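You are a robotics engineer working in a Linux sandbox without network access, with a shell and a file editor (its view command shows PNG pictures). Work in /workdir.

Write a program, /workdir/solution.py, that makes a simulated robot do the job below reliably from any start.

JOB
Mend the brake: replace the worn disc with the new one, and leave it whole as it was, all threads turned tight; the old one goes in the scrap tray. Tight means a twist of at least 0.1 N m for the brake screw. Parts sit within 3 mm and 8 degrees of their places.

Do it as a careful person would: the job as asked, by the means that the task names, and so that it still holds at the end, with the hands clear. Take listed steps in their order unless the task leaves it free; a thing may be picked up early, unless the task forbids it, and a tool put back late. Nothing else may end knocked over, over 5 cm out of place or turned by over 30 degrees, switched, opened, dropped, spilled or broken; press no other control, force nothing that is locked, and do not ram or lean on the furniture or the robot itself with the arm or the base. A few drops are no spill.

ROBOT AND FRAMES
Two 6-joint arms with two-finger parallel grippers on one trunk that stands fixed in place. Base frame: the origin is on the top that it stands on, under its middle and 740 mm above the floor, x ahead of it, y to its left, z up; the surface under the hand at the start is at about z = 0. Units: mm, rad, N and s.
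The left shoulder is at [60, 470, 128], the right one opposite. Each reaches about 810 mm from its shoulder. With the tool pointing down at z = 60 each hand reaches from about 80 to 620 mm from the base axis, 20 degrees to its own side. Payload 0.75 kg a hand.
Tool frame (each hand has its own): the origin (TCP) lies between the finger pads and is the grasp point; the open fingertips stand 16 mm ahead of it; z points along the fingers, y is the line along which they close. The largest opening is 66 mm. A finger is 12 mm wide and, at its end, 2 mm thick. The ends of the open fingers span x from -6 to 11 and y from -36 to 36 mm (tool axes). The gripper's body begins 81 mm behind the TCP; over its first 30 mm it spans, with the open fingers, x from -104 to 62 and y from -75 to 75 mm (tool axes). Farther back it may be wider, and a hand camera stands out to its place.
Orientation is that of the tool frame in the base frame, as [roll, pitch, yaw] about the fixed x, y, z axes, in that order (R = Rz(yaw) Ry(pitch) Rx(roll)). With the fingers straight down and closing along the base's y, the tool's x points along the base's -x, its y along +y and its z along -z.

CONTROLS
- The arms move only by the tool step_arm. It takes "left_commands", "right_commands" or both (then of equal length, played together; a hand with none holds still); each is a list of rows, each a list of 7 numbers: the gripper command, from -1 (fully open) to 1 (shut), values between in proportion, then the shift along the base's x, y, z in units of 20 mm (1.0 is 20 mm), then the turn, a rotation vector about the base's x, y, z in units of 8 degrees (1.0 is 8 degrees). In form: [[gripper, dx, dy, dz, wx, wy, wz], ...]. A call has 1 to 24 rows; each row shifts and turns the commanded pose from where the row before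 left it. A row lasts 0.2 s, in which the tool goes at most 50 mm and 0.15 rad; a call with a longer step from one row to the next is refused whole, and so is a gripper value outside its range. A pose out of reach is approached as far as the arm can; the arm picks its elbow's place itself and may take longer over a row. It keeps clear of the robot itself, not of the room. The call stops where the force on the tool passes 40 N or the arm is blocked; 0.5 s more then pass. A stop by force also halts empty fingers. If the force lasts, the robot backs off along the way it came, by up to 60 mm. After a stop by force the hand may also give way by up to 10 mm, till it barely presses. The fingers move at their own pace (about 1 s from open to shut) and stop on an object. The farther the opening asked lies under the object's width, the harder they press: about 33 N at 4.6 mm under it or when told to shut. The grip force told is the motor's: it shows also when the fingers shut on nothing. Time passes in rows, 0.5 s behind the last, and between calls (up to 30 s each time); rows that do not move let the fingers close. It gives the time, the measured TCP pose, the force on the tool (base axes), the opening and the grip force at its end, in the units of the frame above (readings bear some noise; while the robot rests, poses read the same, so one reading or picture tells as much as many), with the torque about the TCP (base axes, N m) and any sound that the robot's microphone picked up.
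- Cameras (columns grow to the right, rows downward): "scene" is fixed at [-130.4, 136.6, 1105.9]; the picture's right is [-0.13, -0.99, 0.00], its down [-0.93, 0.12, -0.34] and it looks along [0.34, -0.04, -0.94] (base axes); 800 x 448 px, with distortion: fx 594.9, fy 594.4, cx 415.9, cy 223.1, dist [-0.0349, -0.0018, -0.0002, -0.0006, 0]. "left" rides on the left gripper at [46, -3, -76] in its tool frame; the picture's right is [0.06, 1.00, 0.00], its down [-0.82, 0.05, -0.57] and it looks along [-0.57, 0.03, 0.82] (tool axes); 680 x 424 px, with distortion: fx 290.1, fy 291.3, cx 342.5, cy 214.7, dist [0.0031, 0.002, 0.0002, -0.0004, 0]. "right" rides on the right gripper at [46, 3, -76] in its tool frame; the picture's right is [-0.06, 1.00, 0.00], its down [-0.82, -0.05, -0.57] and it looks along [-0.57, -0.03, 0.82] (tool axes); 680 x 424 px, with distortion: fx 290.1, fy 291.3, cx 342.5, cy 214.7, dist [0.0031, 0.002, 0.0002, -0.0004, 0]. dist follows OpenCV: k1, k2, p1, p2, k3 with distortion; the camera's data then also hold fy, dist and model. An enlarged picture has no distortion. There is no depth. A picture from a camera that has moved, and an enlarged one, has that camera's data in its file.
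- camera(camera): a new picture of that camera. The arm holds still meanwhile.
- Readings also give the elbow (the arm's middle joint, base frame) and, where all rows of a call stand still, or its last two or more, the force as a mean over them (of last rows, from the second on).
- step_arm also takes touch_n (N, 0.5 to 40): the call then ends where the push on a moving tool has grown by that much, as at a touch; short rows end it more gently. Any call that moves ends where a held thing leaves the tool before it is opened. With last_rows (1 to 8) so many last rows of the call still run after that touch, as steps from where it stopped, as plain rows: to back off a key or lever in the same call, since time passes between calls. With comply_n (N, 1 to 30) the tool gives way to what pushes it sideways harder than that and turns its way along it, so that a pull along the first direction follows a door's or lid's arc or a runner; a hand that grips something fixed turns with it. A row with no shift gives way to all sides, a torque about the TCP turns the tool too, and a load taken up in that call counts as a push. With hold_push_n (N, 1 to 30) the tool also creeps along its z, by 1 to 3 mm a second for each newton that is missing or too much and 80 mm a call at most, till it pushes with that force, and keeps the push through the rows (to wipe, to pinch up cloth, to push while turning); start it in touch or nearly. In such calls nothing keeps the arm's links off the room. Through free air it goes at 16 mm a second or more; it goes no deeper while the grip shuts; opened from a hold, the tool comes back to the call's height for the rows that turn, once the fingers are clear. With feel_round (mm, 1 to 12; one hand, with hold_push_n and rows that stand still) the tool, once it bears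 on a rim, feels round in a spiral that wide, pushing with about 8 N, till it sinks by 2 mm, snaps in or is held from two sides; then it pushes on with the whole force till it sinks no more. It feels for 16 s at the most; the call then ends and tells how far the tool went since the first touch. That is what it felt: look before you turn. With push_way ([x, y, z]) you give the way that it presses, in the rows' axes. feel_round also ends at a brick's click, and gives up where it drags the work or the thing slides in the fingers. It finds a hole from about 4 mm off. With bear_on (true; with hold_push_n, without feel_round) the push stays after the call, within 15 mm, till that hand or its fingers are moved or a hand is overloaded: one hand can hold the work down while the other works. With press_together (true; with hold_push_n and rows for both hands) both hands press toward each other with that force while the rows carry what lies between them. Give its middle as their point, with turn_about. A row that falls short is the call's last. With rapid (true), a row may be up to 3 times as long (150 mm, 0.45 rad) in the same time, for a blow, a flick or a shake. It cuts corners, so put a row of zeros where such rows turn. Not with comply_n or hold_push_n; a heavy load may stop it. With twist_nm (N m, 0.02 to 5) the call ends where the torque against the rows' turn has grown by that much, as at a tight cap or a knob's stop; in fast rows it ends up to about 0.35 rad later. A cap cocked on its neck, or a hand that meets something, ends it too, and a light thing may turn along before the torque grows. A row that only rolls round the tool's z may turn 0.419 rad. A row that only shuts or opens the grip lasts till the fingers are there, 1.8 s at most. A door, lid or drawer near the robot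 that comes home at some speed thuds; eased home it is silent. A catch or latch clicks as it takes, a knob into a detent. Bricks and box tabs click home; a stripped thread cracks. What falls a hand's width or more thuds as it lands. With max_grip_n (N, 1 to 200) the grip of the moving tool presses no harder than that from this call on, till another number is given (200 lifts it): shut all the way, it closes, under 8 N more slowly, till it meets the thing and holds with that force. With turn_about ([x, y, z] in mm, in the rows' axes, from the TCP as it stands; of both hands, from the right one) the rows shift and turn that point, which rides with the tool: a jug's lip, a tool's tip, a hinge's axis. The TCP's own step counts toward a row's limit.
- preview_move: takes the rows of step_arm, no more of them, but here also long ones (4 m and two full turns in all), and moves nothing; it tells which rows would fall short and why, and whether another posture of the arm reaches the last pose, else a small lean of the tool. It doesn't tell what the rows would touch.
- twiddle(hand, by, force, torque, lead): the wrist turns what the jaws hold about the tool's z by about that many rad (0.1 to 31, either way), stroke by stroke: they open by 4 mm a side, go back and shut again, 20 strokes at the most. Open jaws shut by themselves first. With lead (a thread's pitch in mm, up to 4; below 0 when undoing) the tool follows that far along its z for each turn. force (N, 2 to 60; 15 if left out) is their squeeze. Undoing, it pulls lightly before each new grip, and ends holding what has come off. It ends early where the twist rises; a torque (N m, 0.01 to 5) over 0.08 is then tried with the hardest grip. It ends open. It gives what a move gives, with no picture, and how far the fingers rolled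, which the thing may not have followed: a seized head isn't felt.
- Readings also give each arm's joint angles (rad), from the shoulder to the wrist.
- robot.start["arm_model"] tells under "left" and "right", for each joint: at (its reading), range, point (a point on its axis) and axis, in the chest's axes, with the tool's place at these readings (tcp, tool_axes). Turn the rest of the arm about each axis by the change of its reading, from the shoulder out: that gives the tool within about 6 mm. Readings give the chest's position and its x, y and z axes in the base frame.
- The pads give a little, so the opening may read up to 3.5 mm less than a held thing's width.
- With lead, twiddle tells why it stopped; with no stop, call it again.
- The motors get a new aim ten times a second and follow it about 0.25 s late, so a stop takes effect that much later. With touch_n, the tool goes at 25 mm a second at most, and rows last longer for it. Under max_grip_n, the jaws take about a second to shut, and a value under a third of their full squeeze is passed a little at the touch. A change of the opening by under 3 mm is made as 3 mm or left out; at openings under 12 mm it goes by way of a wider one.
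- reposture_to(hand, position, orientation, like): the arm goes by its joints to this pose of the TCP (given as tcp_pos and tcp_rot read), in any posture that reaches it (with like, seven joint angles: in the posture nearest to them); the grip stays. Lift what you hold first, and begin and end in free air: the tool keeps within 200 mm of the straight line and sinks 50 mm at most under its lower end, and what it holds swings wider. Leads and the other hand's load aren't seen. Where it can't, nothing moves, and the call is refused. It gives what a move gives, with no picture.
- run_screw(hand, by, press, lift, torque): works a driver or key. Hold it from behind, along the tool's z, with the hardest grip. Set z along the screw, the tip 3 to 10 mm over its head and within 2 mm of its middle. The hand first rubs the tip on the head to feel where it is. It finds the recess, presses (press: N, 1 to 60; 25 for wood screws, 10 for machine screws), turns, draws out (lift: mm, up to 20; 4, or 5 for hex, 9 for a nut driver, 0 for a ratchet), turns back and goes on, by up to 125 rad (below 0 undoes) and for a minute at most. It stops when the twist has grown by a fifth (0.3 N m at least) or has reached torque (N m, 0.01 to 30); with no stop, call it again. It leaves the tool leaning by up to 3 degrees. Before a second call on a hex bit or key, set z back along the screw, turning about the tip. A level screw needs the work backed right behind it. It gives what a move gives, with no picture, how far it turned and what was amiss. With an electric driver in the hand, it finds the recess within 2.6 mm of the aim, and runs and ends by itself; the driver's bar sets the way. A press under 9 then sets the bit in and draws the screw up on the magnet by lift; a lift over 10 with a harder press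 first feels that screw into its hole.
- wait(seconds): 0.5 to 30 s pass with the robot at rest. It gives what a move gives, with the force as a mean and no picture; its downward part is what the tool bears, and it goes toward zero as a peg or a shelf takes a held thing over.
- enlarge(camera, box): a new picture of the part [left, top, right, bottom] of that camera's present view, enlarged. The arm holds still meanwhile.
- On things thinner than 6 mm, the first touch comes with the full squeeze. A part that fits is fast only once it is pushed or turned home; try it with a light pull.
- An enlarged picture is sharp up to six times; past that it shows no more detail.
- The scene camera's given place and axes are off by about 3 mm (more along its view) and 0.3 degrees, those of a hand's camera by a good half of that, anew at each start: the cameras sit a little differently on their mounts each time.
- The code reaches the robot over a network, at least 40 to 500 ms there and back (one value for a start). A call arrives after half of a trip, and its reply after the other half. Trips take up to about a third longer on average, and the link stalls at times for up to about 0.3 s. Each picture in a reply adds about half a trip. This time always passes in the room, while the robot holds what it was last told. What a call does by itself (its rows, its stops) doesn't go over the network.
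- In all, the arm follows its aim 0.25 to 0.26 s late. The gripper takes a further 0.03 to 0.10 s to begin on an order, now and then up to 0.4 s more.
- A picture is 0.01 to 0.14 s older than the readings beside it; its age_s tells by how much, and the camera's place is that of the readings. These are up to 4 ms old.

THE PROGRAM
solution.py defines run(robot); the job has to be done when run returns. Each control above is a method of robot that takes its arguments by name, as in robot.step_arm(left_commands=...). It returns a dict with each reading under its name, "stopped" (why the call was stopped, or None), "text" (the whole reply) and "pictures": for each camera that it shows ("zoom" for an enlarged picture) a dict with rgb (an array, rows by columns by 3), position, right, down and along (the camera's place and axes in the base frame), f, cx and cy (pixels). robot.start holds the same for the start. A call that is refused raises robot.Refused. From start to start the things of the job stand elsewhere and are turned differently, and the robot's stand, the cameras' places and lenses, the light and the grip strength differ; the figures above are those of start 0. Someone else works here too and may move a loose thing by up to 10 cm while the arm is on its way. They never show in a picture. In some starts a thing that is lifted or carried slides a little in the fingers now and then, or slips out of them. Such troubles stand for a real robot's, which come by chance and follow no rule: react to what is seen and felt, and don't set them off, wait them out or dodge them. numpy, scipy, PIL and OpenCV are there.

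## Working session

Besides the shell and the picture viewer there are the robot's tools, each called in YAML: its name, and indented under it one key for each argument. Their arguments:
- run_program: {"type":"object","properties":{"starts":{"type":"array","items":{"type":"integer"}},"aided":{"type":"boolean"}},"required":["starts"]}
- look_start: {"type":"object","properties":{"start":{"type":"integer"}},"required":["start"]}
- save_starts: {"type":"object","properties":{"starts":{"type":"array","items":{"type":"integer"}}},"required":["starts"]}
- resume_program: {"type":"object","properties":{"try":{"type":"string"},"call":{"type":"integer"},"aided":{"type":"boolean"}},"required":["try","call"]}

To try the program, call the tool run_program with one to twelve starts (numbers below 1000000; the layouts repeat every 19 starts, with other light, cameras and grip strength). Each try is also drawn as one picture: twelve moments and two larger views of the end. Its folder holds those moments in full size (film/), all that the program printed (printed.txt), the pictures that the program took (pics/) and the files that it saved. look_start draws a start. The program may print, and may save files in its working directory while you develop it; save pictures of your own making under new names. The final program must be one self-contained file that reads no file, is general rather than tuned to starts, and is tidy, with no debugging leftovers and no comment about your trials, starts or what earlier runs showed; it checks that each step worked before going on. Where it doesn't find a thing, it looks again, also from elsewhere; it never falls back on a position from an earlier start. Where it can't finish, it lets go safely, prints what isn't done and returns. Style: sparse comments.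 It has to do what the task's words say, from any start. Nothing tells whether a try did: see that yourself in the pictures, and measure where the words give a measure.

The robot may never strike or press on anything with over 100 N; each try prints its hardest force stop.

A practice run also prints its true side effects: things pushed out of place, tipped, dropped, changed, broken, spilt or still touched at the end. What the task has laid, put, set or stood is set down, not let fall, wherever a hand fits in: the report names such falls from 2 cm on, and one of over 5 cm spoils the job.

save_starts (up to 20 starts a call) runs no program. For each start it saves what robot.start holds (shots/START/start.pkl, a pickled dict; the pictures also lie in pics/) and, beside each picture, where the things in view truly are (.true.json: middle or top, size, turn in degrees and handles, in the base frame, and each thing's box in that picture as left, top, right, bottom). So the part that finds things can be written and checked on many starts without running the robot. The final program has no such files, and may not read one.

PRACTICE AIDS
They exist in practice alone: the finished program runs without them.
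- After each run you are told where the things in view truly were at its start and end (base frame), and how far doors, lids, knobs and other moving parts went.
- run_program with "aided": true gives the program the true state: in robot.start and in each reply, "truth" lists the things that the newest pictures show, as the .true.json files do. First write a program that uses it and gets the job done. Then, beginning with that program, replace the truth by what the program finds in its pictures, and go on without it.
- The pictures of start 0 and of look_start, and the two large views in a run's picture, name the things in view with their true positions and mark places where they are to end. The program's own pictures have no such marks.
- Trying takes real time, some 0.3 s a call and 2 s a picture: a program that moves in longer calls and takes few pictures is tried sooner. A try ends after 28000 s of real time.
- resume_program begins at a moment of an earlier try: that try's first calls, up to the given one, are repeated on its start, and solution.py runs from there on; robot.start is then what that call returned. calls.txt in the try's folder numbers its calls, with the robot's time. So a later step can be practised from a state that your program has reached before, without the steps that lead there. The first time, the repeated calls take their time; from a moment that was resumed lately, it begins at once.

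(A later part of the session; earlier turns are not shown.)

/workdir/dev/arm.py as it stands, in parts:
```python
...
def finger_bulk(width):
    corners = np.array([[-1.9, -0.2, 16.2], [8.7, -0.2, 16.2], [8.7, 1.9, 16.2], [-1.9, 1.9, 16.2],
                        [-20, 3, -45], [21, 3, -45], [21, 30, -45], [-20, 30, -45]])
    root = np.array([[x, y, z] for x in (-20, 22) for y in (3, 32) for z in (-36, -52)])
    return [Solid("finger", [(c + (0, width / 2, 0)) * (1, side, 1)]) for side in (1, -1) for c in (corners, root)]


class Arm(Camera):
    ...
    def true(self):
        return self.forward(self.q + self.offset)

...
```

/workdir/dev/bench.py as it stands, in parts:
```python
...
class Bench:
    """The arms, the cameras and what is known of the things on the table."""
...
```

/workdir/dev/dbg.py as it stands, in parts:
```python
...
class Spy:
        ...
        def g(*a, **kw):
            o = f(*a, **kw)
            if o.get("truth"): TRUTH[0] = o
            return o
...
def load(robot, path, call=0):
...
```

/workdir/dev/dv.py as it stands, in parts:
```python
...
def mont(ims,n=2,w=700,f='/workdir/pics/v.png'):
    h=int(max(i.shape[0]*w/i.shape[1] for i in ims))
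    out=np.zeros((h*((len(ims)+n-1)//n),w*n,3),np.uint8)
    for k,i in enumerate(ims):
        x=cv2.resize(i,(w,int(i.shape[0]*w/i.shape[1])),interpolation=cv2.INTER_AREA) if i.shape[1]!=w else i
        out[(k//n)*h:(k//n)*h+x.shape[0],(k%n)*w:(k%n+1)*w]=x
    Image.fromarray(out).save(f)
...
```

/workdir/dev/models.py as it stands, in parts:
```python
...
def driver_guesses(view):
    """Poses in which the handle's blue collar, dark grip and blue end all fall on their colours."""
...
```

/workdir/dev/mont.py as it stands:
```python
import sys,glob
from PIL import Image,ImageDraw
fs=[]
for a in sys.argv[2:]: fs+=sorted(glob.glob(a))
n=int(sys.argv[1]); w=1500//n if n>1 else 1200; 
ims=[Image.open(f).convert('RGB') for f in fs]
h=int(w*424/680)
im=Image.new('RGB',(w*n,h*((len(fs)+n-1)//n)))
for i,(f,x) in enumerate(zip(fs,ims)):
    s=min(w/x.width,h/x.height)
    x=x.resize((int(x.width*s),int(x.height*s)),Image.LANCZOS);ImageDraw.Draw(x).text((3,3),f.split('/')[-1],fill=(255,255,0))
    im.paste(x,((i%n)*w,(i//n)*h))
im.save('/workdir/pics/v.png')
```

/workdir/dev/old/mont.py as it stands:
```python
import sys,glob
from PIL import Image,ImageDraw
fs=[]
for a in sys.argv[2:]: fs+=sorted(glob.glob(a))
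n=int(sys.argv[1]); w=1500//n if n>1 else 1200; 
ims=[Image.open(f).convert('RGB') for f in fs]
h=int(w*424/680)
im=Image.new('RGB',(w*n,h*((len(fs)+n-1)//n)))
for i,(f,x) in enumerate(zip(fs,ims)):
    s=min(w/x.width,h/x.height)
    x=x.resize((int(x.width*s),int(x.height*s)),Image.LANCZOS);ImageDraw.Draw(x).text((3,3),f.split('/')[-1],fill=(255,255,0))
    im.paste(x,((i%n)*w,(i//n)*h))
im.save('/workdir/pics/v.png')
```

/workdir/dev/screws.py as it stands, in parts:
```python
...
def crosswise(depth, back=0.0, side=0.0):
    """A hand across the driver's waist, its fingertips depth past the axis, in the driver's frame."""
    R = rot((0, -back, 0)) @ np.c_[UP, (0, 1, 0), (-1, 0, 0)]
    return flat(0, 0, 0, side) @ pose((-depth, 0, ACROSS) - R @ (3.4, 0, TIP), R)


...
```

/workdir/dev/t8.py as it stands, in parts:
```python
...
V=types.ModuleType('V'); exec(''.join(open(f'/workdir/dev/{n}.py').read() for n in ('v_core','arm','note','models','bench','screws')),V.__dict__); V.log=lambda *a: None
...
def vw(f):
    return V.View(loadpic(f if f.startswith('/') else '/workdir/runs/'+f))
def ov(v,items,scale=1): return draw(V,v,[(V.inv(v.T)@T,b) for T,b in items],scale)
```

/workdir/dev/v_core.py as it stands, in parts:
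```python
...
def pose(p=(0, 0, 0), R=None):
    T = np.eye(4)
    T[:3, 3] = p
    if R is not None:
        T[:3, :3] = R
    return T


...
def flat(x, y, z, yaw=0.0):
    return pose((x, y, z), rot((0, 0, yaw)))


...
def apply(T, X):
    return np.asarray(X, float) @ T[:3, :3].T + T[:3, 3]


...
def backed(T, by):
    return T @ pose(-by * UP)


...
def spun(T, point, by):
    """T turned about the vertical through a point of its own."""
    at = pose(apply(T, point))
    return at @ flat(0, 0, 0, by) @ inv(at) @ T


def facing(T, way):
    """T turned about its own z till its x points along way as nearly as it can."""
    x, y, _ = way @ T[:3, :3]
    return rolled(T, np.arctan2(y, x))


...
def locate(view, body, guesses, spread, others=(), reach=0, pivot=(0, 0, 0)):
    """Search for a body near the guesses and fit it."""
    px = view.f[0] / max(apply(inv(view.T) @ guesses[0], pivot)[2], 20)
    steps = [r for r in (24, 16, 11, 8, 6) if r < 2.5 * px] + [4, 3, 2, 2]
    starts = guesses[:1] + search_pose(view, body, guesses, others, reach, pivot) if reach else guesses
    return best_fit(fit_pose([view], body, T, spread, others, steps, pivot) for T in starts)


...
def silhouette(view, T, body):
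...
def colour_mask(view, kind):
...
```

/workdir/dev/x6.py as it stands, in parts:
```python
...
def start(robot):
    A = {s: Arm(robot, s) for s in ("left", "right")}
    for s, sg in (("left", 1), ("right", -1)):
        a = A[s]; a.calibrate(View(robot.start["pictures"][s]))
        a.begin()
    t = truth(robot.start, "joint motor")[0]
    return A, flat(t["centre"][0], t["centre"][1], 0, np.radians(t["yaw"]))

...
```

```bash
cd /workdir; python dev/mont.py 3 runs/045_start9/pics/022_zoom.png runs/045_start9/pics/028_left.png runs/045_start10/pics/022_zoom.png runs/045_start10/pics/028_right.png runs/045_start10/pics/031_right.png runs/045_start10/film/$(ls runs/045_start10/film | tail -1); ls runs/045_start10/film; python - <<'E'
import json
for s in (9,10):
    for t in json.load(open(f'/workdir/shots/{s}/pics/000_scene.true.json')) if False else []: pass
import glob; print(glob.glob('/workdir/shots/9/*'), glob.glob('/workdir/shots/9/pics/*'))
E
```

```text
00_0s.png
01_2s.png
02_8s.png
03_15s.png
04_21s.png
05_27s.png
06_27s.png
07_28s.png
08_35s.png
09_40s.png
10_45s.png
11_46s.png
['/workdir/shots/9/start.pkl', '/workdir/shots/9/pics'] ['/workdir/shots/9/pics/000_scene.png', '/workdir/shots/9/pics/000_left.json', '/workdir/shots/9/pics/000_left.png', '/workdir/shots/9/pics/000_scene.json', '/workdir/shots/9/pics/000_scene.true.json', '/workdir/shots/9/pics/000_right.true.json', '/workdir/shots/9/pics/000_right.png', '/workdir/shots/9/pics/000_left.true.json', '/workdir/shots/9/pics/000_right.json']
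```

View /workdir/pics/v.png

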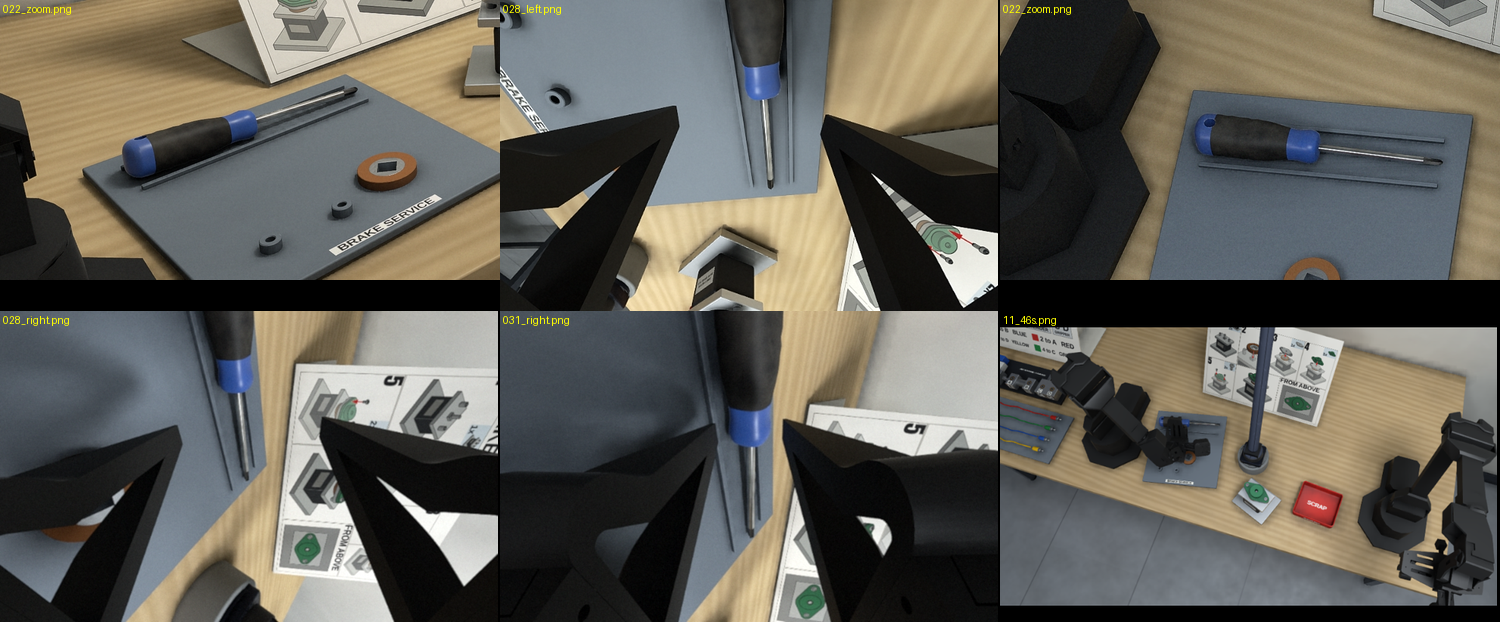

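```bash
cd /workdir; python - <<'E'
import pickle, numpy as np
s=pickle.load(open('shots/10/start.pkl','rb'))
m=s['arm_model']['right']
for k in ('at','range','axis','point'): print(k,np.round(m[k],2).tolist())
E
cat dev/t8.py; cat dev/t25.py; python - <<'E'
import json,glob
for s in range(19):
    T=json.load(open(f'/workdir/shots/{s}/pics/000_scene.true.json'))
    T=T if isinstance(T,list) else T.get('things',T)
    o={}
    for t in T:
        if t['name'] in('cross screwdriver','new disc','repair board') and 'centre' in t: o[t['name'][:3]]=(round(t['centre'][0]),round(t['centre'][1]),round(t.get('yaw',0)))
    print(s,o)
E
```

```text
at [0.0, -0.06, 0.0, 1.73, -0.0, 1.49, -0.0]
range [[-3.05, 3.05], [-1.82, 1.22], [0.0, 0.0], [0.03, 3.11], [-3.05, 3.05], [-1.83, 2.2], [-3.05, 3.05]]
axis [[0.0, 0.0, 1.0], [-0.0, 1.0, 0.0], [0.0, 0.0, 0.0], [-0.0, 1.0, 0.0], [1.0, 0.0, -0.1], [-0.0, 1.0, -0.0], [-0.02, -0.0, -1.0]]
point [[60.0, -470.0, -48.0], [60.0, -470.0, 0.0], [60.0, -470.0, 0.0], [100.0, -469.9, 303.3], [299.1, -469.6, 283.7], [398.6, -469.4, 274.0], [396.5, -469.8, 169.2]]
import sys,time; sys.path.insert(0,'/workdir/dev')
from dv import *
import types
V=types.ModuleType('V'); exec(''.join(open(f'/workdir/dev/{n}.py').read() for n in ('v_core','arm','note','models','bench','screws')),V.__dict__); V.log=lambda *a: None
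def things(s):
    d={}
    for f in glob.glob(f'/workdir/shots/{s}/pics/000_*.true.json'):
        for t in json.load(open(f))['things']:
            if 'centre' in t: d[t['name']]=t
    return d
def vw(f):
    return V.View(loadpic(f if f.startswith('/') else '/workdir/runs/'+f))
def ov(v,items,scale=1): return draw(V,v,[(V.inv(v.T)@T,b) for T,b in items],scale)
from t8 import *
class R: start=pickle.load(open('/workdir/shots/9/start.pkl','rb'))
B=V.Bench(R)
def rr(a,b,r,z): return np.vstack([V.circle(r,z,x,y,n=16)[k*4:k*4+5] if k<3 else V.circle(r,z,x,y,n=16)[[12,13,14,15,0]] for k,(x,y) in enumerate(((a-r,b-r),(r-a,b-r),(r-a,r-b),(a-r,r-b)))])
def mk(d): return [V.Solid('tray',[rr(65-d['t'],d['b']-d['t'],d['r'],0),rr(65,d['b'],d['r'],d['h'])]),V.Rim('brim',rr(65,d['b'],d['r'],d['h']+.05)),V.Rim('in',rr(65-d['w'],d['b']-d['w'],d['r']-2,d['h']+.05))]
d=dict(b=55,t=0.1,r=7,h=30,w=3.5); sets=[]
for f in ['044_start9/pics/075_zoom','044_start18/pics/029_zoom','044_start18/pics/048_zoom']+sorted(glob.glob('/workdir/runs/044_start10/pics/*zoom.png'))[-2:]:
    v=vw(f); G=list(B.tray.guesses(v))
    if not G: continue
    T,s=V.locate(v,mk(d),[V.spun(G[0],(0,0,30),a) for a in np.radians(B.tray.turns)],(8,8,8,2,2,6),(),16,(0,0,30)); print(f[-20:],s); sets.append([v,v.T,T,[]])
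bundle(V,mk,d,sets,(8,5,3))
ims=[ov(S[0],[(S[2],mk(d))]) for S in sets[:4]]
def mk2(d): return [V.drum('disc',23,-4,4,bevel=d['bv']),V.Rim('core',V.circle(d['c'],4.05)),V.Rim('hole',V.oblong(d['h'],d['h'],4.05))]
d=dict(bv=.3,c=13,h=7.3); sets=[]
for f in ['044_start9/pics/059_zoom','044_start18/pics/028_zoom']+sorted(glob.glob('/workdir/runs/044_start10/pics/*zoom.png'))[-3:-2]:
    v=vw(f); G=list(B.new.guesses(v))
    T,s=V.locate(v,mk2(d),[V.spun(G[0],(0,0,0),a) for a in np.radians(B.new.turns)],B.new.spread,(),16); print(f[-20:],s); sets.append([v,v.T,T,[]])
bundle(V,mk2,d,sets,(5,3,2))
ims+=[ov(S[0],[(S[2],mk2(d))]) for S in sets]
mont(ims,4,380)
0 {'new': (15, 154, -54), 'cro': (205, 261, -78), 'rep': (127, 245, -78)}
1 {'new': (9, 98, -153), 'cro': (205, 253, -78), 'rep': (127, 236, -78)}
2 {'cro': (231, 270, -74), 'rep': (154, 248, -74)}
3 {'new': (177, -72, -47)}
4 {'new': (-32, 234, 162), 'cro': (103, 225, -102), 'rep': (25, 242, -102)}
5 {'new': (17, 151, -48), 'cro': (152, 212, -82)}
6 {'new': (227, -175, -97), 'rep': (163, -236, 69), 'cro': (88, -208, 69)}
7 {'new': (39, 188, 161), 'cro': (181, 246, -81), 'rep': (102, 233, -81)}
8 {'new': (25, 151, 39), 'cro': (203, 186, -89)}
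9 {'new': (82, 196, 149), 'cro': (224, 246, -85), 'rep': (145, 239, -85)}
10 {'new': (60, -206, 176)}
11 {'new': (97, 243, 160), 'cro': (232, 262, -81), 'rep': (153, 249, -81)}
12 {'new': (290, -132, -2), 'rep': (170, -233, 93), 'cro': (90, -238, 93)}
13 {'new': (92, 244, 177), 'cro': (217, 234, -93), 'rep': (137, 238, -93)}
14 {'new': (267, -206, 119), 'rep': (85, -229, 92)}
15 {'new': (290, -154, -27), 'rep': (100, -246, 85), 'cro': (20, -239, 85)}
16 {'new': (14, 98, 151), 'cro': (217, 240, -82), 'rep': (138, 228, -82)}
17 {'new': (12, 89, -27), 'cro': (223, 231, -88), 'rep': (143, 228, -88)}
18 {'new': (265, 15, -145), 'cro': (213, 262, -81), 'rep': (134, 250, -81)}
```

```bash
cd /workdir/dev; cat > t26.py <<'E'
from t8 import *
class R: start=pickle.load(open('/workdir/shots/9/start.pkl','rb'))
B=V.Bench(R); arm=B.arms[0]
st=pickle.load(open('/workdir/runs/045_start9/surveyed.pkl','rb'))
D=V.facing(st[2]['driver'],V.UP); print(D)
v=vw('045_start9/pics/028_left')
H=V.crosswise(10); hand=V.backed(D@H,70); v.T=hand@st[1][0][0]['mount']
v.blind=cv2.dilate(V.silhouette(v,hand,V.finger_bulk(66)),np.ones((7,7)))
piv=B.driver.pivot; ims=[ov(v,[(D,V.DRIVER)])]
G=list(V.driver_guesses(v)); print(len(G),[V.apply(g,piv) for g in G],[g[:3,2] for g in G])
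t=time.time()
for gs in ([V.spun(D,piv,a) for a in np.radians([0,-3,3,-6,6])],[V.spun(G[0],piv,a) for a in np.radians([0,-3,3,-6,6])]):
    T,s,c=V.locate(v,V.DRIVER,gs,B.driver.spread,(),25,piv); print(s,c,V.apply(T,piv),T[:3,2],time.time()-t)
    ims.append(ov(v,[(T,V.DRIVER)]))
z=vw('045_start9/pics/022_zoom'); ims.append(ov(z,[(st[2]['driver'],V.DRIVER)]))
mont(ims,2,600)
E
python t26.py
```

```text
[[  0.     0.99   0.1  201.3 ]
 [  0.    -0.1    0.99 146.16]
 [  1.    -0.    -0.    26.1 ]
 [  0.     0.     0.     1.  ]]
2 [array([224.72, 300.75,  24.  ]), array([230.31, 308.96,  24.  ])] [array([0.1 , 0.99, 0.  ]), array([-0.21, -0.98,  0.  ])]
0.4036697247706422 44 [217.33 296.22  27.03] [0.1  0.99 0.  ] 0.09659075736999512
0.5094339622641509 54 [224.73 301.6   26.  ] [-0.01  1.   -0.01] 0.18322515487670898
```

View /workdir/pics/v.png

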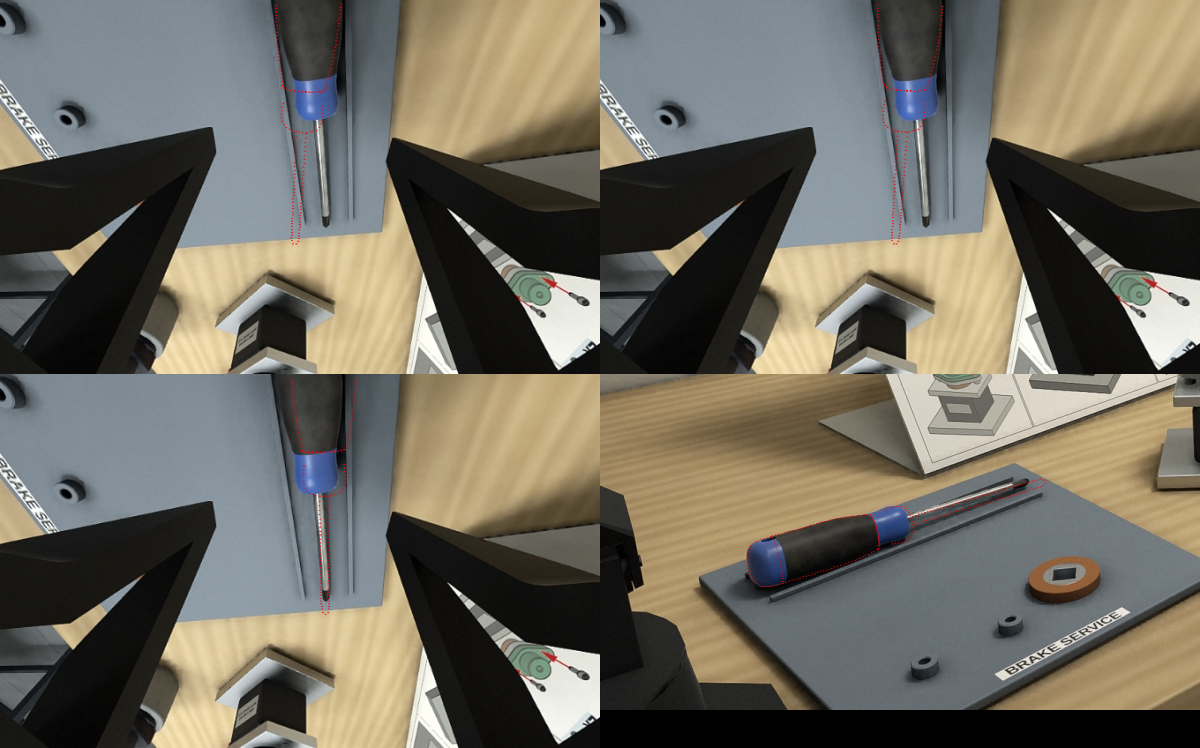

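```bash
cd /workdir/dev; cat >> t26.py <<'E'
print('wide')
ims=[]
for view,g in ((v,D),(v,G[0]),(z,list(V.driver_guesses(z))[0]),(z,list(V.driver_guesses(z))[-1])):
  for step in (3,2):
    t=time.time()
    T,s,c=V.locate(view,V.DRIVER,[V.spun(g,piv,a) for a in np.radians(sorted(range(-18,19,step),key=abs))],B.driver.spread,(),25 if view is v else 16,piv); print(step,s,c,V.apply(T,piv),T[:3,2],time.time()-t)
  ims.append(ov(view,[(T,V.DRIVER)]))
mont(ims,2,500)
E
python t26.py | tail -9
```

```text
wide
3 0.9339622641509434 99 [218.37 302.4   29.46] [-0.07  0.99  0.1 ] 0.15456342697143555
2 0.8942307692307693 93 [218.26 300.58  22.22] [-0.07  1.    0.05] 0.17596960067749023
3 0.6203703703703703 67 [218.23 302.38  30.73] [-0.09  0.99  0.04] 0.144636869430542
2 0.6601941747572816 68 [220.44 298.87  14.59] [-0.07  1.    0.  ] 0.17430472373962402
3 0.5581395348837209 96 [215.32 295.44  26.26] [ 0.12  0.99 -0.01] 0.18109798431396484
2 0.5706214689265536 101 [197.99 300.73  34.44] [ 0.09  1.   -0.01] 0.22560667991638184
3 0.5146198830409356 88 [216.43 295.39  25.71] [ 0.1   0.99 -0.  ] 0.1706857681274414
2 0.559322033898305 99 [199.22 300.4   33.81] [ 0.09  1.   -0.  ] 0.23476576805114746
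```

```bash
cd /workdir/dev; cat > t26.py <<'E'
from t8 import *
class R: start=pickle.load(open('/workdir/shots/9/start.pkl','rb'))
B=V.Bench(R); piv=B.driver.pivot
z=vw('045_start9/pics/022_zoom')
D=V.flat(224,246,24,np.radians(-85))@V.pose((102,0,0),np.c_[V.UP,(0,1,0),(-1,0,0)])
T,s,c=V.locate(z,V.DRIVER,[D],B.driver.spread,(),16,piv); print(s,c,V.apply(T,piv),T[:3,2],V.apply(D,piv))
G=list(V.driver_guesses(z)); print([(V.apply(g,piv),g[:3,2]) for g in G])
mont([ov(z,[(D,V.DRIVER)]),ov(z,[(T,V.DRIVER)]),ov(z,[(G[0],V.DRIVER)]),np.dstack([V.colour_mask(z,'blue'),V.colour_mask(z,'dark'),V.colour_mask(z,'blue')])*255],2,600)
E
python t26.py
```

```text
0.509090909090909 84 [227.17 293.17  15.6 ] [-0.1   1.    0.02] [219.82 293.82  24.  ]
[(array([204.94, 297.23,  24.  ]), array([-0.05,  1.  ,  0.  ])), (array([204.46, 306.22,  24.  ]), array([ 0.05, -1.  ,  0.  ])), (array([210.47, 302.65,  24.  ]), array([-0., -1.,  0.])), (array([203.43, 294.2 ,  24.  ]), array([0.16, 0.99, 0.  ]))]
```

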